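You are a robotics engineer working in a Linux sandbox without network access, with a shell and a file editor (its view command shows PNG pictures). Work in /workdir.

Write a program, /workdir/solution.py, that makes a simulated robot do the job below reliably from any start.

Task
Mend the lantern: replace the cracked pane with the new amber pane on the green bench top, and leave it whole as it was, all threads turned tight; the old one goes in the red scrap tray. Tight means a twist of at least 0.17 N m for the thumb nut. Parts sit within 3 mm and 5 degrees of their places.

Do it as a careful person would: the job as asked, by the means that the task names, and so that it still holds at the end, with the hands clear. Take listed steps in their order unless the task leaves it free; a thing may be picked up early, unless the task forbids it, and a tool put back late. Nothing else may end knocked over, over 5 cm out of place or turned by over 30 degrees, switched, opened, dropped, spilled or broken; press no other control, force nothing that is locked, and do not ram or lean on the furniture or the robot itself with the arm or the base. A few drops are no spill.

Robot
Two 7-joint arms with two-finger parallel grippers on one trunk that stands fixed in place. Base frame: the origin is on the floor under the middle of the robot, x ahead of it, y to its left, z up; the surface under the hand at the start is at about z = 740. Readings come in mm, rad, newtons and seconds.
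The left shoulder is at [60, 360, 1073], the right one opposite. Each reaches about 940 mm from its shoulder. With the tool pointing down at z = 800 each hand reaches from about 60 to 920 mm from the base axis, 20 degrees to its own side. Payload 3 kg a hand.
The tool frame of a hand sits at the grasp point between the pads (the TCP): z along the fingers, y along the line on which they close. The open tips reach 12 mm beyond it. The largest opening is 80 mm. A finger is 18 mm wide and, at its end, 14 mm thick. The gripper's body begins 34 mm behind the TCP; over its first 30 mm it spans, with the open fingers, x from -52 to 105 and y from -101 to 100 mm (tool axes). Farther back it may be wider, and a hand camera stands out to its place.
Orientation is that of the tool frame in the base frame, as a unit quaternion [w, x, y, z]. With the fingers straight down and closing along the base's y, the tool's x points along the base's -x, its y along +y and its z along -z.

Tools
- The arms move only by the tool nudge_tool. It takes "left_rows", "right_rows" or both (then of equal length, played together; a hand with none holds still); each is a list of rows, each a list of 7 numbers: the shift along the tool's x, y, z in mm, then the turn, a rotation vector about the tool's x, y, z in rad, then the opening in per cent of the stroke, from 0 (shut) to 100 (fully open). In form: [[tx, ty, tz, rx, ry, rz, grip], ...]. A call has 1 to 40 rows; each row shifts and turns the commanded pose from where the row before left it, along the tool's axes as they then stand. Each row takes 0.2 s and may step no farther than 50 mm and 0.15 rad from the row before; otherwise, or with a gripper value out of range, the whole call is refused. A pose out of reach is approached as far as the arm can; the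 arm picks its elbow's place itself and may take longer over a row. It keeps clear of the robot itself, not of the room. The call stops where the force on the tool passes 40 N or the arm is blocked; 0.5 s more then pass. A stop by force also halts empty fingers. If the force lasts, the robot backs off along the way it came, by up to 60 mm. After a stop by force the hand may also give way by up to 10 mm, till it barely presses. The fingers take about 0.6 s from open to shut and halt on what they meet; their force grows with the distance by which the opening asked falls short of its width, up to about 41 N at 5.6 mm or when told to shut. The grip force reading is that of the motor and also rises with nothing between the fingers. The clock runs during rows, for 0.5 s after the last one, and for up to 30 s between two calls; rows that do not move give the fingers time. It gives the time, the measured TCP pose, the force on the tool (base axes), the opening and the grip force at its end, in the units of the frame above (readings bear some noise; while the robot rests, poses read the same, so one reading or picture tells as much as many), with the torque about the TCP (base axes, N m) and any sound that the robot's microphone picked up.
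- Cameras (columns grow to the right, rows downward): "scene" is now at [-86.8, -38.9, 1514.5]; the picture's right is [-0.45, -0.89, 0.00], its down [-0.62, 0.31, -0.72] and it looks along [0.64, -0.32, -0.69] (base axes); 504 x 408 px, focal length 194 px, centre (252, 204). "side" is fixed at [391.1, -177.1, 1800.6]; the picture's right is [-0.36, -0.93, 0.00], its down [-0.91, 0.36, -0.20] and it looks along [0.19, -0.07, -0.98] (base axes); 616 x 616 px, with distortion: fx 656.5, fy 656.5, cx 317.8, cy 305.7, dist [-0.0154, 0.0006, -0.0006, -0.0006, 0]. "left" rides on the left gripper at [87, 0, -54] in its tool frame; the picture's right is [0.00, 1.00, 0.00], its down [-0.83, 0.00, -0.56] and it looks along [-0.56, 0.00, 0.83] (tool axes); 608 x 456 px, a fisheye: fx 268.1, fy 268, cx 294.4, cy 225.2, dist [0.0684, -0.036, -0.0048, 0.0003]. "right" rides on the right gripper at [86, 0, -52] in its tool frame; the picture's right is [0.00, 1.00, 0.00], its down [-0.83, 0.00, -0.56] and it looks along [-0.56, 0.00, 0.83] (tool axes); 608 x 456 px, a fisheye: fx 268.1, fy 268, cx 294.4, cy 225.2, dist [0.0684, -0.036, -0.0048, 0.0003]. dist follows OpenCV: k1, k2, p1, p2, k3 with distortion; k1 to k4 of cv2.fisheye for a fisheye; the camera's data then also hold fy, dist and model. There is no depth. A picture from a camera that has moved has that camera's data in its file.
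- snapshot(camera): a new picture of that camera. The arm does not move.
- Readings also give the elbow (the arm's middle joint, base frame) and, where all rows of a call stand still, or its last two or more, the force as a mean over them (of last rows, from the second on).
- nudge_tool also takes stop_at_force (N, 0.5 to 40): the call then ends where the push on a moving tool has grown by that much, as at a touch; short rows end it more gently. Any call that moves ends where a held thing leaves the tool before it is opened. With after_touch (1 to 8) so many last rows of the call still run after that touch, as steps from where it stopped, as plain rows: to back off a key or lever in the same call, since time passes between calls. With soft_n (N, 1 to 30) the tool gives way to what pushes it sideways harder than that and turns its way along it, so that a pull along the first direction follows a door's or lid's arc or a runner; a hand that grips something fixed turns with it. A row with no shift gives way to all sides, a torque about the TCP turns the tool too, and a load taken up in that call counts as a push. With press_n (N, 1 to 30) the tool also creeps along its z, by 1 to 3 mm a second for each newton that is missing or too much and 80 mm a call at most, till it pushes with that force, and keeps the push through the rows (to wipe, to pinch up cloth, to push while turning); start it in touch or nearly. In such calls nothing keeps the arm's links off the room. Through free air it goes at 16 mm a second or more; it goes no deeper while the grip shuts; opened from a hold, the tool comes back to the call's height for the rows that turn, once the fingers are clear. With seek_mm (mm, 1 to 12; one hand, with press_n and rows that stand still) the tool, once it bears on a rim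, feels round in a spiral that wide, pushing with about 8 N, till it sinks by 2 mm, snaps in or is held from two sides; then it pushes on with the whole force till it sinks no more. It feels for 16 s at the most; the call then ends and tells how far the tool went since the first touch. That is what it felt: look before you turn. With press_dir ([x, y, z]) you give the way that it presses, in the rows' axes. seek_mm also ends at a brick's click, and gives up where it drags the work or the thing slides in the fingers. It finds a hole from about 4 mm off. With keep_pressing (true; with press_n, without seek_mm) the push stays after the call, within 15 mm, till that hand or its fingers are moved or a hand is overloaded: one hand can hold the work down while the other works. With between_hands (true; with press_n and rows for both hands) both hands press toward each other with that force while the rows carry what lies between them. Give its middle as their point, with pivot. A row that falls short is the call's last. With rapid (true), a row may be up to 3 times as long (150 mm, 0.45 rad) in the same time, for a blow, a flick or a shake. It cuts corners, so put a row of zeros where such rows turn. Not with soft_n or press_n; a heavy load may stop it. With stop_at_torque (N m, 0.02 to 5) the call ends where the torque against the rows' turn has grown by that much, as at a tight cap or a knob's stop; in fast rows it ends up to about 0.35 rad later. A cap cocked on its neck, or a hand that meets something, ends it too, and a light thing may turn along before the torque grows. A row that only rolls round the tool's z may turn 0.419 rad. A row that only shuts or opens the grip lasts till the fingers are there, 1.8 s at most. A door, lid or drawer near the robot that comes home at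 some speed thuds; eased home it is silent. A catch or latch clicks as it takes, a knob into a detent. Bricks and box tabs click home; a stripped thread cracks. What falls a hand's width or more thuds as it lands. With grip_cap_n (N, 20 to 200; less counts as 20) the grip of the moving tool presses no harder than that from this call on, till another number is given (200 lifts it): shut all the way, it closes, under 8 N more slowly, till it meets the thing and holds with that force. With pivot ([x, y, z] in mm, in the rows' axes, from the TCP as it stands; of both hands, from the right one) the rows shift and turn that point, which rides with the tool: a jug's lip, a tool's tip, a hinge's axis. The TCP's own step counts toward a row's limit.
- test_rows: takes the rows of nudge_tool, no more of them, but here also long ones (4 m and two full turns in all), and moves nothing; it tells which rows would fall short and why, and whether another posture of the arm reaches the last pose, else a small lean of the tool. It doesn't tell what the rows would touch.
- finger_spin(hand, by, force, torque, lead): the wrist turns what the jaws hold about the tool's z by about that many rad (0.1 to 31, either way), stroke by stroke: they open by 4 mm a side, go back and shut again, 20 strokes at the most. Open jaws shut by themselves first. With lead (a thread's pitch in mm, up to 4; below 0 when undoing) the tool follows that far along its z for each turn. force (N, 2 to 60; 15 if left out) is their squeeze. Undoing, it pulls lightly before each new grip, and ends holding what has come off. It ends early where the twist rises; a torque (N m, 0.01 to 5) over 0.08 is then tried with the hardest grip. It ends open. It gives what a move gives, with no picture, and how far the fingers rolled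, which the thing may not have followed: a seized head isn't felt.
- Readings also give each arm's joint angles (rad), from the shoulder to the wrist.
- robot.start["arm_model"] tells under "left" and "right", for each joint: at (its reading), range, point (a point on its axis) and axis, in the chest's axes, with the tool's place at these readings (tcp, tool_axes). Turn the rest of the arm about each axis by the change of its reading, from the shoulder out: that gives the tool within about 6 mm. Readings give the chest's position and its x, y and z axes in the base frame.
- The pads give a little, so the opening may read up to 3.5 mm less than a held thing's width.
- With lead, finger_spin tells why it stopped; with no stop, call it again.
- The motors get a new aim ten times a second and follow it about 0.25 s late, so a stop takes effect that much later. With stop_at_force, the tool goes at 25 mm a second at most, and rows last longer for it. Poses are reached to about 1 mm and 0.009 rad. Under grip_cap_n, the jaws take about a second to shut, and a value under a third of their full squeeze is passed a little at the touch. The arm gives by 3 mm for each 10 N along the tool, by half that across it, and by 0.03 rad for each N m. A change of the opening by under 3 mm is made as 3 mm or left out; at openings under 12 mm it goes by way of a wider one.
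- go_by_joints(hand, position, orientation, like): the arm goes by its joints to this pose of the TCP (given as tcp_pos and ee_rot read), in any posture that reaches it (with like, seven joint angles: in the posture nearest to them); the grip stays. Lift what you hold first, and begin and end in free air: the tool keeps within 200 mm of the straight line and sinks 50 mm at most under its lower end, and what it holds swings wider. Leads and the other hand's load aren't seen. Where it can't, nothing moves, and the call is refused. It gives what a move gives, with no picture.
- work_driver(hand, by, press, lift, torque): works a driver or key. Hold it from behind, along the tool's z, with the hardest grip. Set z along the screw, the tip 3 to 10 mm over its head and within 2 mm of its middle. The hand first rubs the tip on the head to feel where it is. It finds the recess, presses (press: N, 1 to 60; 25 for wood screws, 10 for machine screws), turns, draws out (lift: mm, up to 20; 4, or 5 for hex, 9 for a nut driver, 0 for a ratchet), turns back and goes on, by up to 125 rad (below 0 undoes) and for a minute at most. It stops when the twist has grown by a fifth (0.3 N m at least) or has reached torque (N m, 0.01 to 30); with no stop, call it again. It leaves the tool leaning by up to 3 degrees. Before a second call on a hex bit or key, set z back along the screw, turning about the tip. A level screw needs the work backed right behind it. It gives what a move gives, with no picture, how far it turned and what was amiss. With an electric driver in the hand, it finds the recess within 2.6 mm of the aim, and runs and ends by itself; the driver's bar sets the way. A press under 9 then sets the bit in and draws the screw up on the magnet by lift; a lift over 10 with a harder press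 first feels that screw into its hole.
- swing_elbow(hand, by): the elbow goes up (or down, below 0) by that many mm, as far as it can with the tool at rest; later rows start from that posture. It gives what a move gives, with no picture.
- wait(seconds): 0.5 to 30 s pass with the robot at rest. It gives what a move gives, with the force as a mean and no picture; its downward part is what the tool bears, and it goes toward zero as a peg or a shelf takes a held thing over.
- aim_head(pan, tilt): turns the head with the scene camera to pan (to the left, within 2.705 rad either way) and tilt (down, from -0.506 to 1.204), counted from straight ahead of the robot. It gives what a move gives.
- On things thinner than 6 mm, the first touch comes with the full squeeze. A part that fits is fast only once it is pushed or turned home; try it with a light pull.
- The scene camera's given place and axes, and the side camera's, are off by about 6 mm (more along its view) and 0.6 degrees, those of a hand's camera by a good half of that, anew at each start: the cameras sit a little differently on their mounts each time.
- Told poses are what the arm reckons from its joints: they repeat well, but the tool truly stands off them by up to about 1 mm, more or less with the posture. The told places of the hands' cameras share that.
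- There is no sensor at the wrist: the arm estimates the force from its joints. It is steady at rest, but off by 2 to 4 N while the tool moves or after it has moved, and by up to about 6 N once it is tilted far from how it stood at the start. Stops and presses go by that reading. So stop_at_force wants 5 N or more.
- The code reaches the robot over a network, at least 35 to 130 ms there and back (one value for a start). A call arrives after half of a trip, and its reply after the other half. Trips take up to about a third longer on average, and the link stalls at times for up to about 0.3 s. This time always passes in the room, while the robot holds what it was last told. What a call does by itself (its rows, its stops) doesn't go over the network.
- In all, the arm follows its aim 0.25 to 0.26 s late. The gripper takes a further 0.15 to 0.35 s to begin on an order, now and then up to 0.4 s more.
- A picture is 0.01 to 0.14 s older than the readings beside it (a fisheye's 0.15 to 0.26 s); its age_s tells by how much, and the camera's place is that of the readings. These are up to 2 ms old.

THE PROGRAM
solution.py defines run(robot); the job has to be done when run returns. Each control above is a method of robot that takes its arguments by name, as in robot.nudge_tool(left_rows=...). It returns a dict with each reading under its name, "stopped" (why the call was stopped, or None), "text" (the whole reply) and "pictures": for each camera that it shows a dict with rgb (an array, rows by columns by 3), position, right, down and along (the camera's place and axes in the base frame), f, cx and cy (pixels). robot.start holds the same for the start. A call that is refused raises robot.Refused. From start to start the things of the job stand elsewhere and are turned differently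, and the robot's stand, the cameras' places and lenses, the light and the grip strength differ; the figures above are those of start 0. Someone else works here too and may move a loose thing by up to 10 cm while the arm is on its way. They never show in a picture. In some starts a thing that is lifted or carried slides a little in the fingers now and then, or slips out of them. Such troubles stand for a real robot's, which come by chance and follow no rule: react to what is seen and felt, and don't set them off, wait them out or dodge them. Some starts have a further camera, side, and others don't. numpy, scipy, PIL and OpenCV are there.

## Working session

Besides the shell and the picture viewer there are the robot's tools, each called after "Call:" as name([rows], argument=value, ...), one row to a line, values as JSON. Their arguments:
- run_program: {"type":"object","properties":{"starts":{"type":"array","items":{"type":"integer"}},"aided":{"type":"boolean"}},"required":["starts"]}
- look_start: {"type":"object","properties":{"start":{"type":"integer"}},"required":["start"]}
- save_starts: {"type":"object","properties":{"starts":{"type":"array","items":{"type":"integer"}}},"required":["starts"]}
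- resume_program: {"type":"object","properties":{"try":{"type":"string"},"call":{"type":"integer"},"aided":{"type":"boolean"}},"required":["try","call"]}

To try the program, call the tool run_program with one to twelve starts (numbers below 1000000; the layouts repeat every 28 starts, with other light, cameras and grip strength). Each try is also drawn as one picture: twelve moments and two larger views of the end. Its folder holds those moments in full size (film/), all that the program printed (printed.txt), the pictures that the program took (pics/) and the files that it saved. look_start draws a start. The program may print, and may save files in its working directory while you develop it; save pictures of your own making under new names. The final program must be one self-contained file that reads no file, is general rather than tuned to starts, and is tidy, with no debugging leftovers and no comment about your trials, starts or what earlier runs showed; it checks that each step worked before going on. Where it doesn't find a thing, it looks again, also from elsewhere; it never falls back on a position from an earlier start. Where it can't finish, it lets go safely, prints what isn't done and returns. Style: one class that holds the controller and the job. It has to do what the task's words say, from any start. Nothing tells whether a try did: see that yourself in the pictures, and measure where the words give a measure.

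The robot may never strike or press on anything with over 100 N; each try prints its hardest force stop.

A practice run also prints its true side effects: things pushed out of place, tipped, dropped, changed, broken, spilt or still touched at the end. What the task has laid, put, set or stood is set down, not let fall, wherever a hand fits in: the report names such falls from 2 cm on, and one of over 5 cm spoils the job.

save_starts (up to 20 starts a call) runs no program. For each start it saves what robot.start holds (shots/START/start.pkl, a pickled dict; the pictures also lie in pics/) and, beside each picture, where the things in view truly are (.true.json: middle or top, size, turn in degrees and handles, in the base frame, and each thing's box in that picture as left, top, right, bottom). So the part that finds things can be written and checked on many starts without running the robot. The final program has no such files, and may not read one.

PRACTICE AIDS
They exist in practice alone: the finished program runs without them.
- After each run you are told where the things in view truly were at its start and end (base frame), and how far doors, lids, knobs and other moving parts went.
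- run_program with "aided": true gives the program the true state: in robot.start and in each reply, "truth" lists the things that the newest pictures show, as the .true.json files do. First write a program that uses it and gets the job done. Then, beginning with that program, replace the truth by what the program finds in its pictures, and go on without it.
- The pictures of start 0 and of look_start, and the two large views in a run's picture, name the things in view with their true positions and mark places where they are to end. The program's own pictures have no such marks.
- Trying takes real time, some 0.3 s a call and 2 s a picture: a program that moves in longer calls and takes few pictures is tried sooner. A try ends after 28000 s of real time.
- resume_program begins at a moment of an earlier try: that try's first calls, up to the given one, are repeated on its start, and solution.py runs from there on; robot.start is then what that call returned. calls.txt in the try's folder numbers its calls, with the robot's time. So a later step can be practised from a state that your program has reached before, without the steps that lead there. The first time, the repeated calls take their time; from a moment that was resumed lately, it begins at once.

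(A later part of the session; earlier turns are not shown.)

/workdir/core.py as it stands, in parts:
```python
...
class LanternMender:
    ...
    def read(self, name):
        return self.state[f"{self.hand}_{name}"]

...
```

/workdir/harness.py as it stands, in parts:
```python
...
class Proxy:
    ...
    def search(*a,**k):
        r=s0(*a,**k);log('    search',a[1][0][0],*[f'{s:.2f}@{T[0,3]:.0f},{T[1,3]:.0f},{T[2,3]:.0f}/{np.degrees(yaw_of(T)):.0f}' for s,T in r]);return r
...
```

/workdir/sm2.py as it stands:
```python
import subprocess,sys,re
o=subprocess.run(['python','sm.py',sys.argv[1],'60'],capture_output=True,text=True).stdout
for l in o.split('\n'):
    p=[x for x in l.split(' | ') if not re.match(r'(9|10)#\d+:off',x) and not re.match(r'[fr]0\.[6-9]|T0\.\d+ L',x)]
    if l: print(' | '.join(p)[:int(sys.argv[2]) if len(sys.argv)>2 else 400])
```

Call:
run_program(starts=[224,225,226,227,228,229,230,231,232,233,234,235], aided=true)

```text
start 224: the program ran to its end; ended at 908 s after 542 calls; force stops 0; side effects: none; picture: runs/070_start224/film.png
truly, at the start (base frame, mm): white lantern middle [621.0, -303.0, 807.0], turned -50.0 degrees; amber pane middle [588.0, -264.0, 795.0], turned 40.0 degrees; amber pane middle [655.0, -343.0, 795.0], turned 40.0 degrees; amber pane middle [620.0, -505.0, 791.0], turned -90.0 degrees; lantern frame middle [621.0, -303.0, 847.0], turned -50.0 degrees; lantern roof middle [621.0, -303.0, 878.0], turned -50.0 degrees; thumb nut middle [548.0, -297.0, 871.0], turned -50.0 degrees; thumb nut middle [695.0, -309.0, 871.0], turned -50.0 degrees; cracked pane middle [582.0, -337.0, 795.0], turned -50.0 degrees; red scrap tray top [480.0, -520.0, 744.0], turned -90.0 degrees; red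 scrap tray middle [480.0, -520.0, 752.0], turned -90.0 degrees; leaflet middle [815.0, -152.0, 885.0], turned -93.0 degrees
truly, at the end (base frame, mm): white lantern middle [627.0, -302.0, 807.0], turned -51.0 degrees; amber pane middle [593.0, -262.0, 795.0], turned 39.0 degrees; amber pane middle [660.0, -342.0, 795.0], turned 39.0 degrees; amber pane middle [586.0, -335.0, 795.0], turned -50.0 degrees; lantern frame middle [627.0, -303.0, 847.0], turned -50.0 degrees; lantern roof middle [627.0, -303.0, 878.0], turned -50.0 degrees; thumb nut middle [554.0, -295.0, 871.0], turned -26.0 degrees; thumb nut middle [700.0, -309.0, 871.0], turned 113.0 degrees; cracked pane middle [479.0, -524.0, 746.0], turned -15.0 degrees; red scrap tray top [480.0, -520.0, 744.0], turned -90.0 degrees; red scrap tray middle [480.0, -520.0, 752.0], turned -90.0 degrees
The lantern is mended.

start 225: the program ran to its end; ended at 735 s after 382 calls; force stops 0; side effects: none; picture: runs/070_start225/film.png
truly, at the start (base frame, mm): white lantern middle [561.0, -233.0, 807.0], turned -142.0 degrees; amber pane middle [593.0, -273.0, 795.0], turned -142.0 degrees; amber pane middle [520.0, -265.0, 795.0], turned -52.0 degrees; amber pane middle [620.0, -555.0, 791.0], turned -90.0 degrees; lantern frame middle [561.0, -233.0, 847.0], turned -142.0 degrees; lantern roof middle [561.0, -233.0, 878.0], turned -142.0 degrees; thumb nut middle [569.0, -160.0, 871.0], turned -142.0 degrees; thumb nut middle [552.0, -306.0, 871.0], turned -142.0 degrees; cracked pane middle [528.0, -192.0, 795.0], turned -142.0 degrees; red scrap tray top [480.0, -570.0, 744.0], turned -90.0 degrees; red scrap tray middle [480.0, -570.0, 752.0], turned -90.0 degrees
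truly, at the end (base frame, mm): white lantern middle [563.0, -231.0, 807.0], turned -142.0 degrees; amber pane middle [595.0, -271.0, 795.0], turned -142.0 degrees; amber pane middle [521.0, -264.0, 795.0], turned -52.0 degrees; amber pane middle [530.0, -191.0, 795.0], turned 38.0 degrees; lantern frame middle [563.0, -231.0, 847.0], turned -142.0 degrees; lantern roof middle [563.0, -231.0, 878.0], turned -142.0 degrees; thumb nut middle [571.0, -158.0, 871.0], turned -95.0 degrees; thumb nut middle [554.0, -304.0, 871.0], turned -82.0 degrees; cracked pane middle [479.0, -576.0, 746.0], turned 165.0 degrees; red scrap tray top [480.0, -570.0, 744.0], turned -90.0 degrees
The lantern is mended.

start 226: the program ran to its end; ended at 776 s after 372 calls; force stops 0; side effects: none; picture: runs/070_start226/film.png
truly, at the start (base frame, mm): white lantern middle [512.0, -215.0, 807.0], turned -75.0 degrees; amber pane middle [498.0, -165.0, 795.0], turned 15.0 degrees; amber pane middle [525.0, -266.0, 795.0], turned 15.0 degrees; amber pane middle [620.0, -555.0, 791.0], turned -90.0 degrees; lantern frame middle [512.0, -215.0, 847.0], turned -75.0 degrees; lantern roof middle [512.0, -215.0, 878.0], turned -75.0 degrees; thumb nut middle [448.0, -178.0, 871.0], turned -75.0 degrees; thumb nut middle [575.0, -252.0, 871.0], turned -75.0 degrees; cracked pane middle [461.0, -229.0, 795.0], turned -75.0 degrees; red scrap tray top [477.0, -440.0, 744.0], turned 138.0 degrees; leaflet middle [712.0, -220.0, 885.0], turned -85.0 degrees; red scrap tray middle [477.0, -440.0, 752.0], turned 138.0 degrees
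truly, at the end (base frame, mm): white lantern middle [513.0, -211.0, 807.0], turned -82.0 degrees; amber pane middle [506.0, -159.0, 795.0], turned 8.0 degrees; amber pane middle [461.0, -219.0, 795.0], turned 98.0 degrees; lantern frame middle [512.0, -211.0, 847.0], turned -82.0 degrees; lantern roof middle [513.0, -210.0, 878.0], turned -82.0 degrees; thumb nut middle [454.0, -167.0, 871.0], turned -60.0 degrees; thumb nut middle [572.0, -255.0, 871.0], turned -63.0 degrees; cracked pane middle [472.0, -451.0, 746.0], turned 152.0 degrees; red scrap tray top [477.0, -440.0, 744.0], turned 138.0 degrees; red scrap tray middle [477.0, -440.0, 752.0], turned 138.0 degrees
The lantern is mended.

start 227: the program ran to its end; ended at 768 s after 388 calls; force stops 0; side effects: none; picture: runs/070_start227/film.png
truly, at the start (base frame, mm): white lantern middle [443.0, -189.0, 807.0], turned -93.0 degrees; amber pane middle [446.0, -137.0, 795.0], turned -3.0 degrees; amber pane middle [441.0, -241.0, 795.0], turned -3.0 degrees; amber pane middle [520.0, -605.0, 791.0], turned -90.0 degrees; lantern frame middle [443.0, -189.0, 847.0], turned -93.0 degrees; lantern roof middle [443.0, -189.0, 878.0], turned -93.0 degrees; thumb nut middle [394.0, -135.0, 871.0], turned -93.0 degrees; thumb nut middle [493.0, -244.0, 871.0], turned -93.0 degrees; cracked pane middle [391.0, -187.0, 795.0], turned -93.0 degrees; red scrap tray top [502.0, -452.0, 744.0], turned 9.0 degrees; red scrap tray middle [502.0, -452.0, 752.0], turned 9.0 degrees; leaflet middle [696.0, -161.0, 885.0], turned -93.0 degrees
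truly, at the end (base frame, mm): white lantern middle [434.0, -191.0, 807.0], turned -98.0 degrees; amber pane middle [442.0, -140.0, 795.0], turned -8.0 degrees; amber pane middle [427.0, -243.0, 795.0], turned -8.0 degrees; amber pane middle [383.0, -184.0, 795.0], turned 82.0 degrees; lantern frame middle [435.0, -192.0, 847.0], turned -98.0 degrees; lantern roof middle [435.0, -192.0, 878.0], turned -98.0 degrees; thumb nut middle [390.0, -132.0, 871.0], turned 143.0 degrees; thumb nut middle [479.0, -250.0, 871.0], turned -80.0 degrees; cracked pane middle [501.0, -451.0, 746.0], turned 158.0 degrees; red scrap tray top [502.0, -452.0, 744.0], turned 9.0 degrees; red scrap tray middle [502.0, -452.0, 752.0], turned 9.0 degrees
The lantern is mended.

start 228: the program ran to its end; ended at 807 s after 431 calls; force stops 0; side effects: none; picture: runs/070_start228/film.png
truly, at the start (base frame, mm): white lantern middle [613.0, 298.0, 807.0], turned -113.0 degrees; amber pane middle [593.0, 250.0, 795.0], turned -23.0 degrees; amber pane middle [866.0, 81.0, 791.0], turned -45.0 degrees; lantern frame middle [613.0, 298.0, 847.0], turned -113.0 degrees; lantern roof middle [613.0, 298.0, 878.0], turned -113.0 degrees; thumb nut middle [585.0, 366.0, 871.0], turned -113.0 degrees; thumb nut middle [641.0, 230.0, 871.0], turned -113.0 degrees; cracked pane middle [565.0, 318.0, 795.0], turned -113.0 degrees; red scrap tray top [742.0, 50.0, 744.0], turned -133.0 degrees; leaflet middle [742.0, 419.0, 885.0], turned -46.0 degrees; red scrap tray middle [742.0, 50.0, 752.0], turned -133.0 degrees
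truly, at the end (base frame, mm): white lantern middle [612.0, 301.0, 807.0], turned -113.0 degrees; amber pane middle [591.0, 253.0, 795.0], turned -23.0 degrees; amber pane middle [564.0, 322.0, 795.0], turned -113.0 degrees; lantern frame middle [611.0, 301.0, 847.0], turned -113.0 degrees; lantern roof middle [612.0, 301.0, 878.0], turned -112.0 degrees; thumb nut middle [584.0, 369.0, 871.0], turned -27.0 degrees; thumb nut middle [639.0, 233.0, 871.0], turned -6.0 degrees; cracked pane middle [741.0, 47.0, 746.0], turned -28.0 degrees; red scrap tray top [742.0, 50.0, 744.0], turned -133.0 degrees
The lantern is mended.

start 229: the program ran to its end; ended at 782 s after 427 calls; force stops 0; side effects: none; picture: runs/070_start229/film.png
truly, at the start (base frame, mm): white lantern middle [610.0, 149.0, 807.0], turned -65.0 degrees; amber pane middle [588.0, 196.0, 795.0], turned 25.0 degrees; amber pane middle [632.0, 101.0, 795.0], turned 25.0 degrees; amber pane middle [866.0, -60.0, 791.0], turned -45.0 degrees; lantern frame middle [610.0, 149.0, 847.0], turned -65.0 degrees; lantern roof middle [610.0, 149.0, 878.0], turned -65.0 degrees; thumb nut middle [541.0, 174.0, 871.0], turned -65.0 degrees; thumb nut middle [679.0, 123.0, 871.0], turned -65.0 degrees; cracked pane middle [563.0, 127.0, 795.0], turned -65.0 degrees; red scrap tray top [694.0, -102.0, 744.0], turned 130.0 degrees; leaflet middle [682.0, 389.0, 885.0], turned -41.0 degrees; red scrap tray middle [694.0, -102.0, 752.0], turned 130.0 degrees
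truly, at the end (base frame, mm): white lantern middle [610.0, 151.0, 807.0], turned -67.0 degrees; amber pane middle [590.0, 199.0, 795.0], turned 23.0 degrees; amber pane middle [630.0, 103.0, 795.0], turned 23.0 degrees; amber pane middle [563.0, 131.0, 795.0], turned -67.0 degrees; lantern frame middle [610.0, 151.0, 847.0], turned -67.0 degrees; lantern roof middle [609.0, 152.0, 878.0], turned -67.0 degrees; thumb nut middle [542.0, 179.0, 871.0], turned 41.0 degrees; thumb nut middle [678.0, 124.0, 871.0], turned 40.0 degrees; cracked pane middle [697.0, -101.0, 746.0], turned -50.0 degrees; red scrap tray top [691.0, -104.0, 744.0], turned 130.0 degrees; leaflet middle [682.0, 389.0, 885.0], turned -41.0 degrees
The lantern is mended.

start 230: the program ran to its end; ended at 730 s after 389 calls; force stops 0; side effects: none; picture: runs/070_start230/film.png
truly, at the start (base frame, mm): white lantern middle [635.0, -247.0, 807.0], turned -119.0 degrees; amber pane middle [610.0, -292.0, 795.0], turned -29.0 degrees; amber pane middle [620.0, -555.0, 791.0], turned -90.0 degrees; lantern frame middle [635.0, -247.0, 847.0], turned -119.0 degrees; lantern roof middle [635.0, -247.0, 878.0], turned -119.0 degrees; thumb nut middle [615.0, -176.0, 871.0], turned -119.0 degrees; thumb nut middle [655.0, -317.0, 871.0], turned -119.0 degrees; cracked pane middle [590.0, -221.0, 795.0], turned -119.0 degrees; red scrap tray top [483.0, -490.0, 744.0], turned -20.0 degrees; red scrap tray middle [483.0, -490.0, 752.0], turned -20.0 degrees; leaflet middle [825.0, -91.0, 885.0], turned -90.0 degrees
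truly, at the end (base frame, mm): white lantern middle [638.0, -251.0, 807.0], turned -120.0 degrees; amber pane middle [612.0, -296.0, 795.0], turned -30.0 degrees; amber pane middle [593.0, -225.0, 795.0], turned 60.0 degrees; lantern frame middle [637.0, -251.0, 847.0], turned -120.0 degrees; lantern roof middle [638.0, -251.0, 878.0], turned -120.0 degrees; thumb nut middle [619.0, -180.0, 871.0], turned -151.0 degrees; thumb nut middle [657.0, -322.0, 871.0], turned -136.0 degrees; cracked pane middle [479.0, -499.0, 746.0], turned 160.0 degrees; red scrap tray top [483.0, -490.0, 744.0], turned -20.0 degrees; red scrap tray middle [483.0, -490.0, 752.0], turned -20.0 degrees
The lantern is mended.

start 231: the program ran to its end; ended at 766 s after 394 calls; force stops 0; side effects: none; picture: runs/070_start231/film.png
truly, at the start (base frame, mm): white lantern middle [422.0, -163.0, 807.0], turned -131.0 degrees; amber pane middle [456.0, -124.0, 795.0], turned -41.0 degrees; amber pane middle [387.0, -202.0, 795.0], turned -41.0 degrees; amber pane middle [520.0, -505.0, 791.0], turned -90.0 degrees; lantern frame middle [422.0, -163.0, 847.0], turned -131.0 degrees; lantern roof middle [422.0, -163.0, 878.0], turned -131.0 degrees; thumb nut middle [417.0, -89.0, 871.0], turned -131.0 degrees; thumb nut middle [426.0, -236.0, 871.0], turned -131.0 degrees; cracked pane middle [382.0, -129.0, 795.0], turned -131.0 degrees; red scrap tray top [392.0, -396.0, 744.0], turned 174.0 degrees; leaflet middle [686.0, -42.0, 885.0], turned -93.0 degrees; red scrap tray middle [392.0, -396.0, 752.0], turned 174.0 degrees
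truly, at the end (base frame, mm): white lantern middle [419.0, -166.0, 807.0], turned -131.0 degrees; amber pane middle [454.0, -127.0, 795.0], turned -41.0 degrees; amber pane middle [385.0, -206.0, 795.0], turned -41.0 degrees; amber pane middle [380.0, -132.0, 795.0], turned 49.0 degrees; lantern frame middle [419.0, -166.0, 847.0], turned -131.0 degrees; lantern roof middle [419.0, -166.0, 878.0], turned -131.0 degrees; thumb nut middle [414.0, -93.0, 871.0], turned -91.0 degrees; thumb nut middle [425.0, -239.0, 871.0], turned -71.0 degrees; cracked pane middle [392.0, -398.0, 746.0], turned 99.0 degrees; red scrap tray top [392.0, -396.0, 744.0], turned 174.0 degrees; red scrap tray middle [392.0, -396.0, 752.0], turned 174.0 degrees
The lantern is mended.

start 232: the program ran to its end; ended at 888 s after 457 calls; force stops 0; side effects: none; picture: runs/070_start232/film.png
truly, at the start (base frame, mm): white lantern middle [569.0, 240.0, 807.0], turned -90.0 degrees; amber pane middle [569.0, 188.0, 795.0], turned 0.0 degrees; amber pane middle [866.0, 11.0, 791.0], turned -45.0 degrees; lantern frame middle [569.0, 240.0, 847.0], turned -90.0 degrees; lantern roof middle [569.0, 240.0, 878.0], turned -90.0 degrees; thumb nut middle [517.0, 293.0, 871.0], turned -90.0 degrees; thumb nut middle [621.0, 188.0, 871.0], turned -90.0 degrees; cracked pane middle [517.0, 241.0, 795.0], turned -90.0 degrees; red scrap tray top [699.0, -25.0, 744.0], turned -135.0 degrees; leaflet middle [711.0, 419.0, 885.0], turned -38.0 degrees; red scrap tray middle [699.0, -25.0, 752.0], turned -135.0 degrees
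truly, at the end (base frame, mm): white lantern middle [567.0, 240.0, 807.0], turned -92.0 degrees; amber pane middle [565.0, 188.0, 795.0], turned -2.0 degrees; amber pane middle [515.0, 242.0, 795.0], turned -92.0 degrees; lantern frame middle [566.0, 240.0, 847.0], turned -92.0 degrees; lantern roof middle [566.0, 240.0, 878.0], turned -92.0 degrees; thumb nut middle [517.0, 294.0, 871.0], turned 22.0 degrees; thumb nut middle [617.0, 186.0, 871.0], turned 21.0 degrees; cracked pane middle [699.0, -24.0, 746.0], turned -30.0 degrees; red scrap tray top [699.0, -25.0, 744.0], turned -135.0 degrees; light switch rocker middle [520.0, 732.0, 1193.0], turned to 7.0 degrees (shut -7.0, open 7.0)
truly, parts that move: light switch rocker turns from -7 (shut) to 7 (open) degrees: 7 at the start, 7 to 7 on the way, 7 at the end
The lantern is mended.

start 233: the program ran to its end; ended at 817 s after 443 calls; force stops 0; side effects: none; picture: runs/070_start233/film.png
truly, at the start (base frame, mm): white lantern middle [669.0, 48.0, 807.0], turned -33.0 degrees; amber pane middle [698.0, 91.0, 795.0], turned -33.0 degrees; amber pane middle [626.0, 76.0, 795.0], turned 57.0 degrees; amber pane middle [866.0, -60.0, 791.0], turned -45.0 degrees; lantern frame middle [669.0, 48.0, 847.0], turned -33.0 degrees; lantern roof middle [669.0, 48.0, 878.0], turned -33.0 degrees; thumb nut middle [597.0, 33.0, 871.0], turned -33.0 degrees; thumb nut middle [741.0, 63.0, 871.0], turned -33.0 degrees; cracked pane middle [641.0, 4.0, 795.0], turned -33.0 degrees; red scrap tray top [778.0, -170.0, 744.0], turned -45.0 degrees; leaflet middle [670.0, 388.0, 885.0], turned -48.0 degrees; red scrap tray middle [778.0, -170.0, 752.0], turned -45.0 degrees
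truly, at the end (base frame, mm): white lantern middle [672.0, 50.0, 807.0], turned -39.0 degrees; amber pane middle [631.0, 83.0, 795.0], turned 51.0 degrees; amber pane middle [638.0, 10.0, 795.0], turned 141.0 degrees; lantern frame middle [671.0, 50.0, 847.0], turned -39.0 degrees; lantern roof middle [671.0, 50.0, 878.0], turned -39.0 degrees; thumb nut middle [598.0, 43.0, 871.0], turned 85.0 degrees; thumb nut middle [745.0, 58.0, 871.0], turned 83.0 degrees; cracked pane middle [773.0, -166.0, 746.0], turned -120.0 degrees; red scrap tray top [778.0, -170.0, 744.0], turned -45.0 degrees; leaflet middle [670.0, 388.0, 885.0], turned -48.0 degrees
The lantern is mended.

start 234: the program ran to its end; ended at 976 s after 547 calls; force stops 0; side effects: none; picture: runs/070_start234/film.png
truly, at the start (base frame, mm): white lantern middle [616.0, 270.0, 807.0], turned -9.0 degrees; amber pane middle [625.0, 321.0, 795.0], turned -9.0 degrees; amber pane middle [565.0, 278.0, 795.0], turned 81.0 degrees; amber pane middle [668.0, 262.0, 795.0], turned 81.0 degrees; amber pane middle [866.0, 11.0, 791.0], turned -45.0 degrees; lantern frame middle [616.0, 270.0, 847.0], turned -9.0 degrees; lantern roof middle [616.0, 270.0, 878.0], turned -9.0 degrees; thumb nut middle [557.0, 227.0, 871.0], turned -9.0 degrees; thumb nut middle [676.0, 313.0, 871.0], turned -9.0 degrees; cracked pane middle [608.0, 219.0, 795.0], turned -9.0 degrees; red scrap tray top [772.0, -61.0, 744.0], turned 120.0 degrees; light switch rocker middle [520.0, 732.0, 1193.0], turned to 7.0 degrees (shut -7.0, open 7.0); leaflet middle [700.0, 452.0, 885.0], turned -44.0 degrees
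truly, at the end (base frame, mm): white lantern middle [608.0, 281.0, 807.0], turned -21.0 degrees; amber pane middle [558.0, 300.0, 795.0], turned 69.0 degrees; amber pane middle [656.0, 263.0, 795.0], turned 69.0 degrees; amber pane middle [588.0, 233.0, 795.0], turned -21.0 degrees; lantern frame middle [607.0, 281.0, 847.0], turned -21.0 degrees; lantern roof middle [607.0, 281.0, 878.0], turned -21.0 degrees; thumb nut middle [540.0, 252.0, 871.0], turned 112.0 degrees; thumb nut middle [675.0, 310.0, 871.0], turned 138.0 degrees; cracked pane middle [769.0, -64.0, 746.0], turned -61.0 degrees; red scrap tray top [767.0, -64.0, 744.0], turned 120.0 degrees; light switch rocker middle [520.0, 732.0, 1193.0], turned to 7.0 degrees (shut -7.0, open 7.0)
truly, parts that move: light switch rocker turns from -7 (shut) to 7 (open) degrees: 7 at the start, 7 to 7 on the way, 7 at the end
The lantern is mended.

start 235: the program ran to its end; ended at 819 s after 449 calls; force stops 0; side effects: none; picture: runs/070_start235/film.png
truly, at the start (base frame, mm): white lantern middle [668.0, 91.0, 807.0], turned -89.0 degrees; amber pane middle [666.0, 143.0, 795.0], turned 1.0 degrees; amber pane middle [669.0, 39.0, 795.0], turned 1.0 degrees; amber pane middle [866.0, 11.0, 791.0], turned -45.0 degrees; lantern frame middle [668.0, 91.0, 847.0], turned -89.0 degrees; lantern roof middle [668.0, 91.0, 878.0], turned -89.0 degrees; thumb nut middle [614.0, 142.0, 871.0], turned -89.0 degrees; thumb nut middle [721.0, 40.0, 871.0], turned -89.0 degrees; cracked pane middle [615.0, 90.0, 795.0], turned -89.0 degrees; red scrap tray top [778.0, -99.0, 744.0], turned -45.0 degrees; leaflet middle [697.0, 407.0, 885.0], turned -52.0 degrees; red scrap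 tray middle [778.0, -99.0, 752.0], turned -45.0 degrees
truly, at the end (base frame, mm): white lantern middle [666.0, 90.0, 807.0], turned -91.0 degrees; amber pane middle [668.0, 141.0, 795.0], turned -1.0 degrees; amber pane middle [665.0, 37.0, 795.0], turned -2.0 degrees; amber pane middle [615.0, 91.0, 795.0], turned -91.0 degrees; lantern frame middle [667.0, 90.0, 847.0], turned -91.0 degrees; lantern roof middle [666.0, 90.0, 878.0], turned -91.0 degrees; thumb nut middle [616.0, 143.0, 871.0], turned 23.0 degrees; thumb nut middle [717.0, 36.0, 871.0], turned 34.0 degrees; cracked pane middle [778.0, -98.0, 746.0], turned -75.0 degrees; red scrap tray top [778.0, -99.0, 744.0], turned -45.0 degrees; light switch rocker middle [520.0, 732.0, 1193.0], turned to 7.0 degrees (shut -7.0, open 7.0); leaflet middle [697.0, 407.0, 885.0], turned -52.0 degrees
truly, parts that move: light switch rocker turns from -7 (shut) to 7 (open) degrees: 7 at the start, 7 to 7 on the way, 7 at the end
The lantern is mended.
```

```bash
cd /workdir && python sm2.py 070 150
```

```text
start224 p0.73
start225 p0.79
start226 p0.54 | 9#214:seek
start227 p0.69
start228 T0.25 L0.25 | p0.69
start229 T0.55 L0.55 | 6#177:seek | p0.60
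start230 p0.88
start231 p0.89
start232 4#120:Astray('the frame slipped out of the fingers') take_off pick_up li | 4#137:frame z847 e2.6 t0/0 q1.7 S | p0.40 | 6#203:Astray("the new 
start233 T0.55 L0.55 | p0.63 | 9#228:seek
start234 T0.45 L0.45 | p0.51 | 8#246:Astray('the roof slipped out of the fingers') put_on pick_up lift | r0.21 | 8#263:roof z764 e0.8 t0/0 q1.74
start235 T0.40 L0.40 | p0.27 | 6#181:Astray("the new pane doesn't sit in its place") put_on | p0.73 | 6#198:pane z796 e252.9 t0/90 q1.05 S
```

```bash
cd /workdir && cat src/a_geometry.py && awk 'length>120' core.py | wc -l && awk 'length>130' core.py | wc -l && wc -l core.py
```

```text
"""Mend the lantern: take it apart, swap the cracked pane and put it together again.

One arm does the work and looks with its own camera. Parts are found by their colours and then
placed exactly by fitting the edges of a small solid model to the pictures. Lengths are in mm,
angles in rad, and a pose is a 4 x 4 matrix in the base frame.
"""
from contextlib import suppress
from types import SimpleNamespace as Record

import cv2
import numpy as np
from scipy.ndimage import gaussian_filter
from scipy.optimize import differential_evolution
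from scipy.spatial.transform import Rotation

# ---------------------------------------------------------------------------------- poses

UP = np.array([0.0, 0.0, 1.0])


def pose(place=(0, 0, 0), turn=(0, 0, 0)):
    """The pose with this origin and this rotation vector."""
    T = np.eye(4)
    T[:3, :3] = Rotation.from_rotvec(turn).as_matrix()
    T[:3, 3] = place
    return T


def upright(x, y, z, yaw):
    return pose((x, y, z), (0, 0, yaw))


def tool_down(place, yaw):
    """The tool pointing down, its x (the camera's side) toward yaw."""
    return pose(place, (0, 0, yaw)) @ pose(turn=(np.pi, 0, 0))


def shifted(T, by):
    return pose(by) @ T


def raised(T, by):
    return shifted(T, (0, 0, by))


def backed(tool, by):
    return tool @ pose((0, 0, -by))


def at_height(T, z):
    return raised(T, z - T[2, 3])


def inverse(T):
    return np.linalg.inv(T)


def carry_points(T, points):
    return np.asarray(points, float) @ T[:3, :3].T + T[:3, 3]


def yaw_of(T):
    return np.arctan2(T[1, 0], T[0, 0])


def heading(yaw):
    return np.array([np.cos(yaw), np.sin(yaw), 0.0])


def bearing(vector):
    return np.arctan2(vector[1], vector[0])


def wrapped(angle, period=2 * np.pi):
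    return (angle + period / 2) % period - period / 2


def turn_between(A, B):
    """The rotation vector from A to B, in A's axes."""
    return Rotation.from_matrix(A[:3, :3].T @ B[:3, :3]).as_rotvec()


def levelled(T):
    return upright(*T[:3, 3], yaw_of(T))


def tilt_of(T):
    return np.arccos(np.clip(T[2, 2], -1, 1))


def lean_of(tool):
    return np.pi - tilt_of(tool)


def gap(A, B):
    """The level distance between two poses."""
    return np.linalg.norm(A[:2, 3] - B[:2, 3])


def unit(vectors):
    return vectors / (np.linalg.norm(vectors, axis=-1, keepdims=True) + 1e-9)


def turned_by(T, period):
    """The pose turned about its own z by each multiple of period."""
    return [T @ upright(0, 0, 0, yaw) for yaw in np.arange(0, 6.28, period)]


def first_of(choices):
    return next((choice for choice in choices if choice is not None), None)

15
1
1703 core.py
```

```bash
cd /workdir && cat src/c_vision.py
```

```text
# --------------------------------------------------------------------------------- vision

FLAT = (20, 20, 0, 0, 0, 0.3)  # the play of a thing that stands on the bench
LOOSE = (10, 10, 8, 0.15, 0.15, 0.3)  # and of one that has fallen
SNUG = (0.5, 0.5, 0.5, 0.005, 0.005, 0.01)  # and of one that sits in its place
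CELL = 4.0  # the grid of the map of the bench
INSET = 1.5  # how far inside a part's edges its colour is looked for


def make_view(picture, mount=np.eye(4), hidden_by=()):
    """A picture with its colours scaled to the bench top's, and the camera that took it."""
    rgb = picture["rgb"].astype(np.float32)
    soft = cv2.GaussianBlur(rgb, (0, 0), 1.5)[::3, ::3].reshape(-1, 3) + 1
    red, green, blue = np.log(soft).T
    bench = soft[(2 * green - red - blue > 0.3) & (green > red + 0.05) & (green > blue) & (soft[:, 1] > 40)]
    if len(bench) > 100:
        rgb *= PALETTE[0, 0] / np.median(bench[bench[:, 1] >= np.median(bench[:, 1])], 0)
    told = np.eye(4)
    told[:3] = np.stack([picture[k] for k in ("right", "down", "along", "position")], 1)
    rgb = cv2.GaussianBlur(rgb, (0, 0), 0.7)
    yellow = 100 * (1 - (rgb[..., 2:] + 8) / (rgb[..., :2].max(-1, keepdims=True) + 8))
    return Record(rgb=rgb, channels=np.dstack([rgb, yellow]), told=told, T=told @ mount, hidden_by=list(hidden_by),
                  focal=np.array([picture["f"], picture.get("fy", picture["f"])]),
                  centre=np.array([picture["cx"], picture["cy"]]),
                  dist=picture["dist"] if picture.get("model") == "fisheye" else None)


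def remounted(views, mount):
    """The views, with the camera sitting this far from where it is told to."""
    return [Record(**{**vars(view), "T": view.told @ mount}) for view in views]


def lens(view, angle):
    """How far from the centre, in focal lengths, a ray at this angle to the axis is imaged."""
    if view.dist is None:
        return np.tan(np.minimum(angle, 1.5))
    return angle * np.polyval([*view.dist[::-1], 1.0], np.minimum(angle, 1.3) ** 2)


def project(view, points, T=None):
    T = view.T if T is None else T
    local = (points - T[:3, 3]) @ T[:3, :3]
    radius = np.hypot(local[..., 0], local[..., 1]) + 1e-9
    scale = lens(view, np.arctan2(radius, local[..., 2])) / radius
    return local[..., :2] * scale[..., None] * view.focal + view.centre


def rays_through(view, pixels):
    flat = (pixels - view.centre) / view.focal
    table = np.linspace(0, 1.45, 300)
    angle = np.interp(np.linalg.norm(flat, axis=-1), lens(view, table), table)[..., None]
    return np.concatenate([unit(flat) * np.sin(angle), np.cos(angle)], -1) @ view.T[:3, :3].T


def in_picture(view, pixels, margin=3):
    rows, columns = view.rgb.shape[:2]
    inside = ((pixels > margin) & (pixels < (columns - margin, rows - margin))).all(-1)
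    if view.dist is not None:
        inside &= np.linalg.norm((pixels - view.centre) / view.focal, axis=-1) < 1.1
    return inside


def sample(image, pixels):
    pixels = pixels.astype(np.float32)
    return cv2.remap(image, pixels[..., 0], pixels[..., 1], cv2.INTER_LINEAR)


def cast(origin, rays, things):
    """For each ray the distance to the first solid, its material and whether its top is hit."""
    depth = np.full(len(rays), np.inf)
    material = np.zeros(len(rays), int)
    top = np.zeros(len(rays), bool)
    for item in things:
        start = carry_points(inverse(item.T), origin)
        ways = rays @ item.T[:3, :3] + 1e-12
        upward = np.abs(item.T[2, :3]) > 0.7
        for s in item.solids:
            o = start - s.middle
            close = np.flatnonzero((ways @ o) ** 2 > o @ o - s.half @ s.half)
            way = ways[close]
            a, b = (-s.half - o) / way, (s.half - o) / way
            near, far = np.minimum(a, b), np.maximum(a, b)
            if s.round:
                square = (way[:, :2] ** 2).sum(1)
                middle = -(way[:, :2] @ o[:2]) / square
                spread = middle ** 2 - (o[:2] @ o[:2] - s.half[0] ** 2) / square
                spread = np.where(spread > 0, np.sqrt(np.abs(spread)), -1e6)
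                near[:, :2], far[:, :2] = (middle - spread)[:, None], (middle + spread)[:, None]
            enter = near.max(1)
            hit = (enter < far.min(1)) & (enter > 0) & (enter < depth[close])
            at = close[hit]
            depth[at], material[at], top[at] = enter[hit], s.material, upward[near[hit].argmax(1)]
    return depth, material, top


def edge_points(solids, eye=np.zeros(3)):
    """Points along the solids' edges and outlines as seen from eye, and the edges' directions."""
    points, directions = [], []

    def line(middle, axis, half):
        count = max(2, int(half / 1.5))
        direction = np.eye(3)[axis]
        points.append(middle + np.outer((np.arange(count) + 0.5) / count * 2 - 1, direction * half))
        directions.append(np.tile(direction, (count, 1)))

    for s in solids:
        if s.round:
            around = np.linspace(0, 2 * np.pi, int(8 + 3 * s.half[0]), endpoint=False)
            outward = np.stack([np.cos(around), np.sin(around), 0 * around], 1)
            toward = eye - s.middle
            graze = np.arccos(min(1.0, s.half[0] / (np.hypot(*toward[:2]) + 1e-9)))
            for sign in (-1, 1):
                points.append(s.middle + outward * s.half[0] + sign * s.half[2] * UP)
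                directions.append(np.cross(UP, outward))
                line(s.middle + heading(bearing(toward) + sign * graze) * s.half[0], 2, s.half[2])
        else:
            for axis in range(3):
                for signs in ((0, 1, 1), (0, 1, -1), (0, -1, 1), (0, -1, -1)):
                    line(s.middle + np.roll(signs, axis) * s.half, axis, s.half[axis])
    return np.concatenate(points), np.concatenate(directions)


def find_edges(view, item, others, reach):
    """Look, up to reach pixels across each visible edge of the item, for the change of colour
    that is due there. Gives the model points, the pixels found, their normals and weights."""
    eye = view.T[:3, 3]
    points, directions = edge_points([s for s in item.solids if s.sharp], carry_points(inverse(item.T), eye))
    world = carry_points(item.T, points)
    pixels = project(view, world)
    along = project(view, carry_points(item.T, points + directions)) - pixels
    normals = unit(along)[:, ::-1] * (1, -1)
    sides = np.concatenate([pixels - normals, pixels + normals])
    hits = cast(eye, rays_through(view, sides), [item, *others, *view.hidden_by])
    depth, material, top = (h.reshape(2, -1) for h in hits)
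    distance = np.linalg.norm(world - eye, axis=1)
    own = cast(eye, unit(world - eye), [item, *others, *view.hidden_by])[0] > distance - 1.0
    # Brass mirrors its surroundings, so its outline is told by its yellowness alone.
    brass = np.diff((material == MATERIALS.index("brass")) * 100.0, axis=0).T
    change = np.hstack([np.diff(PALETTE[material, top.astype(int)], axis=0)[0] * (brass == 0), brass])
    keep = (own & np.isfinite(depth).any(0) & (np.linalg.norm(change, axis=1) > 25)
            & (material != MATERIALS.index("hand")).all(0) & in_picture(view, pixels, reach + 2))
    points, pixels, normals, change = points[keep], pixels[keep], normals[keep], unit(change[keep])
    if not keep.any():
        return points, pixels, normals, np.zeros(0)
    offsets = np.arange(-reach - 1.5, reach + 1.6, 0.5)
    profile = (sample(view.channels, pixels[:, None] + normals[:, None] * offsets[:, None]) * change[:, None]).sum(-1)
    slope, offsets = profile[:, 4:] - profile[:, :-4], offsets[2:-2]
    peak = (slope[:, 1:-1] >= slope[:, :-2]) & (slope[:, 1:-1] > slope[:, 2:])
    merit = peak * np.sqrt(np.maximum(slope[:, 1:-1], 0)) / (1 + (offsets[1:-1] / reach) ** 2)
    best = merit.argmax(1) + 1
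    before, here, after = (slope[np.arange(len(best)), best + k] for k in (-1, 0, 1))
    shift = offsets[best] + 0.25 * np.clip((after - before) / np.maximum(2 * here - before - after, 1e-6), -1, 1)
    weights = np.clip((here - 5) / 20, 0, 1) * (merit.max(1) > 0)
    return points, pixels + normals * shift[:, None], normals, weights


def fit(item, views, others=(), play=FLAT, reaches=(8, 5, 3, 2, 2), axes=None, mount_play=(0,) * 6):
    """Move the item, and with mount_play also the camera on its mount, till the edges agree.
    play is how far it may be off along and about level axes, or those given. Gives the pose, the
    mount, the share of the edges that were found where they are due, and their number."""
    axes = levelled(item.T) if axes is None else axes
    offset, mount = inverse(axes) @ item.T, inverse(views[0].told) @ views[0].T
    spread = np.array([*play, *mount_play], float)
    if all(s.round for s in item.solids) and abs(offset[2, 2]) > 0.9:
        spread[5] = 0
    free = np.flatnonzero(spread)
    state = np.zeros(12)

    def placed(s):
        return axes @ pose(s[:3], s[3:6]) @ offset

    def misses(s, found):
        T, camera = placed(s), mount @ pose(s[6:9], s[9:])
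        return np.concatenate([((project(v, carry_points(T, points), v.told @ camera) - pixels) * normals).sum(1)
                               for v, (points, pixels, normals, _) in zip(views, found)])

    for reach in reaches:
        found = [find_edges(view, thing(item.solids, placed(state)), others, reach) for view in views]
        weights = np.concatenate([f[3] for f in found])
        if (weights > 0).sum() < 8:
            return Record(T=item.T, mount=mount, share=0.0, count=0)
        for _ in range(3):
            miss = misses(state, found)
            slopes = np.stack([(misses(state + np.eye(12)[k] * spread[k] * 1e-3, found) - miss) * 1e3 for k in free], 1)
            trust = weights / (1 + (miss / (0.3 * reach)) ** 2)
            normal = slopes.T @ (slopes * trust[:, None]) + np.eye(len(free))
            state[free] -= spread[free] * np.linalg.solve(normal, slopes.T @ (trust * miss) + state[free] / spread[free])
        views = remounted(views, mount @ pose(state[6:9], state[9:]))
    agreed = (np.abs(misses(state, found)) < 1.0) & (weights > 0)
    return Record(T=placed(state), mount=mount @ pose(state[6:9], state[9:]), share=agreed.mean(), count=int(agreed.sum()))


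def likeness(view, material):
    """For each pixel 1 where it has the material's colour and -1 where it has not."""
    rgb = view.rgb + 8
    traits = np.log(rgb[..., 0] / rgb[..., 1]), np.log(rgb[..., 2] / rgb[..., 1]), view.rgb.mean(-1)
    inside = [(trait > low) & (trait < high) for trait, (low, high) in zip(traits, TINTS[material])]
    return np.all(inside, 0).astype(np.float32) * 2 - 1


def level_grid(middle, cells, step):
    """The points of a level square around middle, 2 * cells + 1 across."""
    ticks = np.arange(-cells, cells + 1) * step
    return middle + np.stack([*np.meshgrid(ticks, ticks), np.zeros((len(ticks),) * 2)], -1)


def visible(view, points, things=()):
    """Which of the points are in the picture, with nothing before them."""
    seen = in_picture(view, project(view, points))
    sight = points[seen] - view.T[:3, 3]
    seen[seen] = cast(view.T[:3, 3], unit(sight), [*view.hidden_by, *things])[0] > np.linalg.norm(sight, axis=1) - 3
    return seen


def plan_view(view, material, grid, others=()):
    """The likeness to the material at each point of the grid; 0 where the point can't be seen."""
    return sample(likeness(view, material), project(view, grid)) * visible(view, grid, others)


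def survey(views, material, grid, others):
    """The likeness to the material on the grid, as the mean of the views that see each point."""
    plans = np.array([plan_view(view, material, grid, others) for view in views])
    return (plans.sum(0) / np.maximum(np.count_nonzero(plans, 0), 1)).astype(np.float32)


def top_marks(solids, ground=None, rim=8.0):
    """A pattern for search: the tops of these solids have their colour and what lies around them
    has not. With ground, the height of the bench, there is bare bench around the whole."""
    ticks = np.arange(-110, 110.1, 2.0)
    points = np.stack(np.meshgrid(ticks, ticks), -1).reshape(-1, 2)

    def outside(group):
        return np.min([np.linalg.norm(points - s.middle[:2], axis=1) - s.half[0] if s.round
                       else (np.abs(points - s.middle[:2]) - s.half[:2]).max(1) for s in group], 0)

    marks = []
    for material, level in sorted({(s.material, s.middle[2] + s.half[2]) for s in solids}):
        beyond = outside([s for s in solids if (s.material, s.middle[2] + s.half[2]) == (material, level)])
        marks += [(MATERIALS[material], level, points[(beyond < 0) & (beyond > -2 * rim)], 1),
                  (MATERIALS[material], level, points[(beyond > 1.5) & (beyond < 1.5 + rim)], -1)]
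    if ground is not None:
        beyond = outside(solids)
        marks.append(("bench", ground, points[(beyond > rim) & (beyond < 3 * rim)], 1))
    return marks


def leaflet_marks():
    """A pattern for search: the white margins of the leaflet's front, and the bench before it."""
    def row(along, height, ahead=0.0):
        return np.stack([along, np.full(len(along), -68 + 0.268 * height - ahead)], 1)

    whole, ends, past = np.linspace(-205, 205, 60), np.r_[-207:-200:3, 201:208:3], np.r_[-226:-213:3, 214:227:3]
    return [("paper", 4, row(whole, 4), 1), ("bench", 0, row(whole, 0, 6), 1), ("bench", 4, row(whole, 4), -1),
            ("paper", 283, row(whole, 283), 1),
            *[("paper", h, row(along, h), sign) for h in (40, 120) for along, sign in ((ends, 1), (past, -1))]]


def search(views, marks, around, radius, yaws, others=(), step=2.5, count=3):
    """The best places for a pattern near the point around, whose z is the height of the part's
    foot. marks holds (material, height, points, 1 for is or -1 for is not). Gives (score, pose)."""
    extent = int(max(np.linalg.norm(points, axis=1).max() for _, _, points, _ in marks) / step) + 1
    cells = int(radius / step) + extent
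    maps = {(material, level): survey(views, material, level_grid(around + level * UP, cells, step), others)
            for material, level in {mark[:2] for mark in marks}}
    scores = []
    for yaw in yaws:
        kernels = {key: np.zeros((2 * extent + 1,) * 2, np.float32) for key in maps}
        for material, level, points, sign in marks:
            at = np.round(points @ upright(0, 0, 0, yaw)[:2, :2].T / step).astype(int) + extent
            np.add.at(kernels[material, level], (at[:, 1], at[:, 0]), sign / len(points) / len(marks))
        scores.append(sum(cv2.matchTemplate(maps[key], kernels[key], cv2.TM_CCORR) for key in maps))
    scores, best = np.array(scores), []
    for _ in range(count):
        k, row, column = np.unravel_index(scores.argmax(), scores.shape)
        x, y = around[:2] + (np.array([column, row]) + extent - cells) * step
        best.append((float(scores[k, row, column]), upright(x, y, around[2], yaws[k])))
        scores[:, max(0, row - 8):row + 9, max(0, column - 8):column + 9] = -1
    return best


def tally(views, solids, things, points):
    """For each point in space the mean vote of the views that see it: 1 if the solids' material shows
    there, -1 if what is known to lie behind it does, and 0 if it may be either or neither."""
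    total = 0
    for view in views:
        eye, (rows, columns) = view.T[:3, 3], view.rgb.shape[:2]
        pixels = np.stack(np.meshgrid(np.arange(0, columns, 2), np.arange(0, rows, 2)), -1).reshape(-1, 2)
        depth, behind, _ = cast(eye, rays_through(view, pixels), [*things, *view.hidden_by])
        looks = [likeness(view, name)[::2, ::2].ravel() if name in TINTS else 1 for name in MATERIALS]
        backdrop = np.where(np.isfinite(depth), np.choose(behind, looks), 1)
        votes = (looks[solids[0].material] - backdrop) / 2 * in_picture(view, pixels)
        at = np.round(np.clip(project(view, points), 0, pixels[-1]) / 2).astype(int) @ (1, (columns + 1) // 2)
        total += votes[at] * (np.linalg.norm(points - eye, axis=-1) < depth[at])
    return total / len(views)


def sightings(views, solids, things, around, step=7.0):
    """The places over the bench where several views agree on a stray part like this, the likeliest first."""
    space = np.array([level_grid(np.array([*around[:2], z]), 60, step) for z in BENCH + np.arange(3, 170, step)])
    agreed = np.maximum(tally(views, solids, things, space) - 1 / len(views), 0)
    mass, places = gaussian_filter(agreed, size_of(solids) / 4 / step, mode="constant"), []
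    while len(places) < 3 and mass.max() > 0.002:
        places.append(space[np.unravel_index(mass.argmax(), mass.shape)])
        mass[np.linalg.norm(space - places[-1], axis=-1) < size_of(solids)] = 0
    return places


def tumbled_poses(views, solids, things, place):
    """For each range of tilt the pose near place, not sunk into the bench, that the views' votes favour."""
    size, (points, weights) = size_of(solids), probes(solids)
    step, corner, inner = size / 50, place - 0.8 * size, points[weights > 0]
    votes = gaussian_filter(tally(views, solids, things, corner + step * np.moveaxis(np.indices((81,) * 3), 0, -1)), 0.8)

    def placed(states):
        turns = Rotation.from_euler("zyz", states[3:].T).as_matrix()
        origins = place + states[:3].T - turns @ inner.mean(0)
        origins[:, 2] = np.maximum(origins[:, 2], BENCH + INSET - (turns[:, 2] @ inner.T).min(1))
        return turns, origins

    def doubt(states):
        turns, origins = placed(states)
        cells = np.round(((turns @ points.T).T + (origins - corner).T) / step).astype(int).swapaxes(0, 1)
        return -weights @ votes[tuple(np.clip(cells, 0, 80))]

    shifts, around = [(-8 - size / 4, 8 + size / 4)] * 3, (-np.pi, np.pi)
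    best = [differential_evolution(doubt, [*shifts, around, (tilt - 0.2, tilt + 0.2), around], maxiter=50, popsize=25,
                                   tol=0, seed=0, polish=False, vectorized=True, updating="deferred").x
            for tilt in np.linspace(0, np.pi, 9)]
    return [pose(origin, Rotation.from_matrix(turn).as_rotvec()) for turn, origin in zip(*placed(np.transpose(best)))]


def hole_evidence(views, item, holes, things):
    """How well dark dots show at those of the item's spots that are holes (1), and at none of the others (-1)."""
    signs = []
    for spot, sign in holes:
        patch = carry_points(item.T, level_grid(np.array(spot), 5, 1.0))
        for view in views:
            if abs(unit(view.T[:3, 3] - patch[5, 5]) @ item.T[:3, 2]) > 0.4 and visible(view, patch, [item, *things]).all():
                shade = sample(view.rgb, project(view, patch)).sum(-1)
                signs.append(sign * (0.65 - shade[2:-2, 2:-2].min() / np.median(shade)))
    return np.mean(signs or 0)


def crack_share(view, T, things):
    """How much of the face of the pane at T is crossed by pale lines; -1 if it isn't seen well."""
    toward = unit(carry_points(inverse(T), view.T[:3, 3]) - PANE[0].middle)
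    x, z = np.meshgrid(np.arange(-36, 36.1, 1.0), np.arange(14, 74.1, 1.0))
    points = carry_points(T, np.stack([x, np.full_like(x, 2.5 * np.sign(toward[1])), z], -1))
    seen = cv2.erode(visible(view, points, things).astype(np.uint8), np.ones((7, 7))) > 0
    if abs(toward[1]) < 0.45 or seen.mean() < 0.45:
        return -1.0
    blue = cv2.GaussianBlur(sample(view.rgb, project(view, points))[..., 2], (0, 0), 0.8)
    return (cv2.morphologyEx(blue, cv2.MORPH_TOPHAT, np.ones((11, 11)))[seen] > 10).mean()


def pane_shift(view, T):
    """How far a pane that is seen edge-on stands from T along its length, by where its foot ends."""
    side = np.sign(carry_points(inverse(T), view.T[:3, 3])[0])
    along = np.arange(26.5, 66.6, 0.25)
    red, green, _ = sample(view.rgb, project(view, carry_points(T, np.outer(side * along, (1, 0, 0))))[None])[0].T
    return side * (along[2 + np.argmax((red - green)[:-4] - (red - green)[4:])] - 46.5)


def distance_to(item, points):
    """For each point its distance from the item; below 0 inside it."""
    local = carry_points(inverse(item.T), points)
    least = np.full(len(local), np.inf)
    for s in item.solids:
        beyond = np.abs(local - s.middle) - s.half
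        if s.round:
            beyond = np.stack([np.linalg.norm((local - s.middle)[:, :2], axis=1) - s.half[0], beyond[:, 2]], 1)
        least = np.minimum(least, np.linalg.norm(np.maximum(beyond, 0), axis=1) + np.minimum(beyond.max(1), 0))
    return least


def outline(things):
    """Points on the things' edges, about 9 mm apart."""
    return np.concatenate([carry_points(item.T, edge_points(item.solids)[0][::3]) for item in things])


def probes(solids):
    """Points just inside the solids' edges, where their colour is due, and just outside, where it is not.
    Their weights add up to 1 and to -0.5."""
    item, groups = thing(solids, np.eye(4)), []
    for by in (-INSET, 2 + size_of(solids) / 40):
        points = outline([thing([Record(**{**vars(s), "half": s.half + by}) for s in solids], item.T)])
        groups.append(points[distance_to(item, points) / by > 0.9])
    inner, outer = groups
    return np.concatenate(groups), np.r_[np.full(len(inner), 1 / len(inner)), np.full(len(outer), -0.5 / len(outer))]


def size_of(solids):
    """The diagonal of the box round the solids."""
    return np.linalg.norm(np.ptp(outline([thing(solids, np.eye(4))]), axis=0))


def footprint(item, corner):
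    """The polygon that the item covers on a map whose first cell lies at corner."""
    return cv2.convexHull(np.round((outline([item]) - corner)[:, :2] / CELL).astype(np.int32))
```

```bash
cd /workdir && grep -H "EXC Astray" runs/0*/log.txt | grep -v forced | grep slipped | sed 's/runs\///; s/\/log.txt:EXC Astray(/ /; s/slipped out of the fingers//' | awk '{print}' | cut -c1-110; echo; grep -l "== end" runs/0*/log.txt | wc -l
```

```text
053_start100 'a thumb nut ') take_off pick_up lift move play
053_start105 'a thumb nut ') take_off pick_up lift move play
055_start118 'a thumb nut ') put_on seat travel follow play
055_start123 'a thumb nut ') put_on seat travel follow play
056_start129 'the frame ') take_off pick_up lift move play
056_start129 'the frame ') put_on pick_up lift move play
056_start129 'the roof ') put_on seat travel follow play
056_start135 'the frame ') take_off park set_down travel follow play
056_start136 'a thumb nut ') take_off pick_up lift move play
059_start152 'a thumb nut ') take_off pick_up lift move play
060_start153 'the roof ') put_on pick_up lift move play
060_start155 'a thumb nut ') put_on pick_up lift move play
063_start201 'the roof ') take_off park set_down travel follow play
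063_start209 'the frame ') take_off pick_up lift move play
063_start220 'the cracked pane ') scrap_old_pane pick_up lift move play
063_start220 'the frame ') put_on pick_up lift move play
063_start220 'the roof ') put_on seat travel follow play
063_start220 'a thumb nut ') put_on pick_up lift move play
066_start212 'the roof ') put_on seat travel follow play
067_start218 'the frame ') put_on seat travel follow play
069_start218 'the roof ') put_on pick_up lift move play
070_start232 'the frame ') take_off pick_up lift move play
070_start234 'the roof ') put_on pick_up lift move play

199
```

```bash
cd /workdir && cat > t52.py <<'EOF'
import glob,re,numpy as np
for f in sorted(glob.glob('runs/0*/log.txt')):
    L=open(f).read().split('\n')
    for i,l in enumerate(L):
        if l.startswith('EXC Astray') and 'slipped' in l:
            calls=[]
            j=i
            while j>0 and not L[j].startswith(' > lift'): j-=1
            k=j
            while k>0 and not re.match(r'  #\d+ \[',L[k]): k-=1
            g=lambda s:(int(re.search(r'\[(\d+)\]',s).group(1)),np.array(eval(re.search(r' p(\[[^]]*\])',s).group(1))))
            try:
                t0,p0=g(L[k]);e=[x for x in L[j:i] if re.match(r'  #\d+ \[',x)];t1,p1=g(e[-1])
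            except Exception as ex: print(f,ex);continue
            print(f[5:-8],l[12:24],'dt',t1-t0,'dz',round(p1[2]-p0[2]),'dxy',round(np.hypot(*(p1-p0)[:2])),'z',round(p1[2]),'n',len(e),re.sub(r'.*E\[[^]]*\]|.*q7 \S+','',e[-1])[:70])
EOF
python t52.py; grep -h "HELD off" runs/06[3-9]*/log.txt runs/07*/log.txt | wc -l
```

```text
053_start100 a thumb nut  dt 2 dz 37 dxy 0 z 924 n 1  row 6: the held thing left the tool
053_start105 a thumb nut  dt 2 dz 48 dxy 1 z 935 n 1  row 7: the held thing left the tool
055_start118 a thumb nut  dt 3 dz 166 dxy 1 z 921 n 2  row 4: the held thing left the tool
055_start123 a thumb nut  dt 3 dz 183 dxy 3 z 938 n 2  heard: thud row 6: the held thing left the tool
056_start129 the frame sl dt 1 dz 42 dxy 0 z 896 n 1  row 6: the held thing left the tool
056_start129 the frame sl dt 2 dz 28 dxy 0 z 781 n 1  row 4: the held thing left the tool
056_start129 the roof sli dt 3 dz 152 dxy 0 z 935 n 2  row 4: the held thing left the tool
056_start135 the frame sl dt 8 dz -14 dxy 332 z 840 n 2  heard: thud row 21: the held thing left the tool
056_start136 a thumb nut  dt 2 dz 37 dxy 0 z 924 n 1  row 5: the held thing left the tool
059_start152 a thumb nut  dt 2 dz 26 dxy 1 z 913 n 1  row 4: the held thing left the tool
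060_start153 the roof sli dt 1 dz 36 dxy 1 z 818 n 1  row 5: the held thing left the tool
060_start155 a thumb nut  dt 2 dz 36 dxy 1 z 791 n 1  row 5: the held thing left the tool
063_start201 the roof sli dt 4 dz 45 dxy 171 z 941 n 2  row 8: the held thing left the tool
063_start209 the frame sl dt 2 dz 52 dxy 0 z 907 n 1  row 7: the held thing left the tool
063_start220 the cracked  dt 2 dz 60 dxy 1 z 892 n 1  row 8: the held thing left the tool
063_start220 the frame sl dt 1 dz 36 dxy 1 z 789 n 1  row 5: the held thing left the tool
063_start220 the roof sli dt 3 dz 153 dxy 17 z 935 n 2  heard: thud row 5: the held thing left the tool
063_start220 a thumb nut  dt 2 dz 35 dxy 1 z 790 n 1  row 5: the held thing left the tool
066_start212 the roof sli dt 3 dz 153 dxy 0 z 934 n 2  row 4: the held thing left the tool
067_start218 the frame sl dt 3 dz 150 dxy 1 z 904 n 2  row 3: the held thing left the tool
069_start218 the roof sli dt 1 dz 33 dxy 1 z 815 n 1  row 5: the held thing left the tool
070_start232 the frame sl dt 2 dz 51 dxy 0 z 905 n 1  row 7: the held thing left the tool
070_start234 the roof sli dt 2 dz 36 dxy 0 z 818 n 1  row 5: the held thing left the tool
76
```

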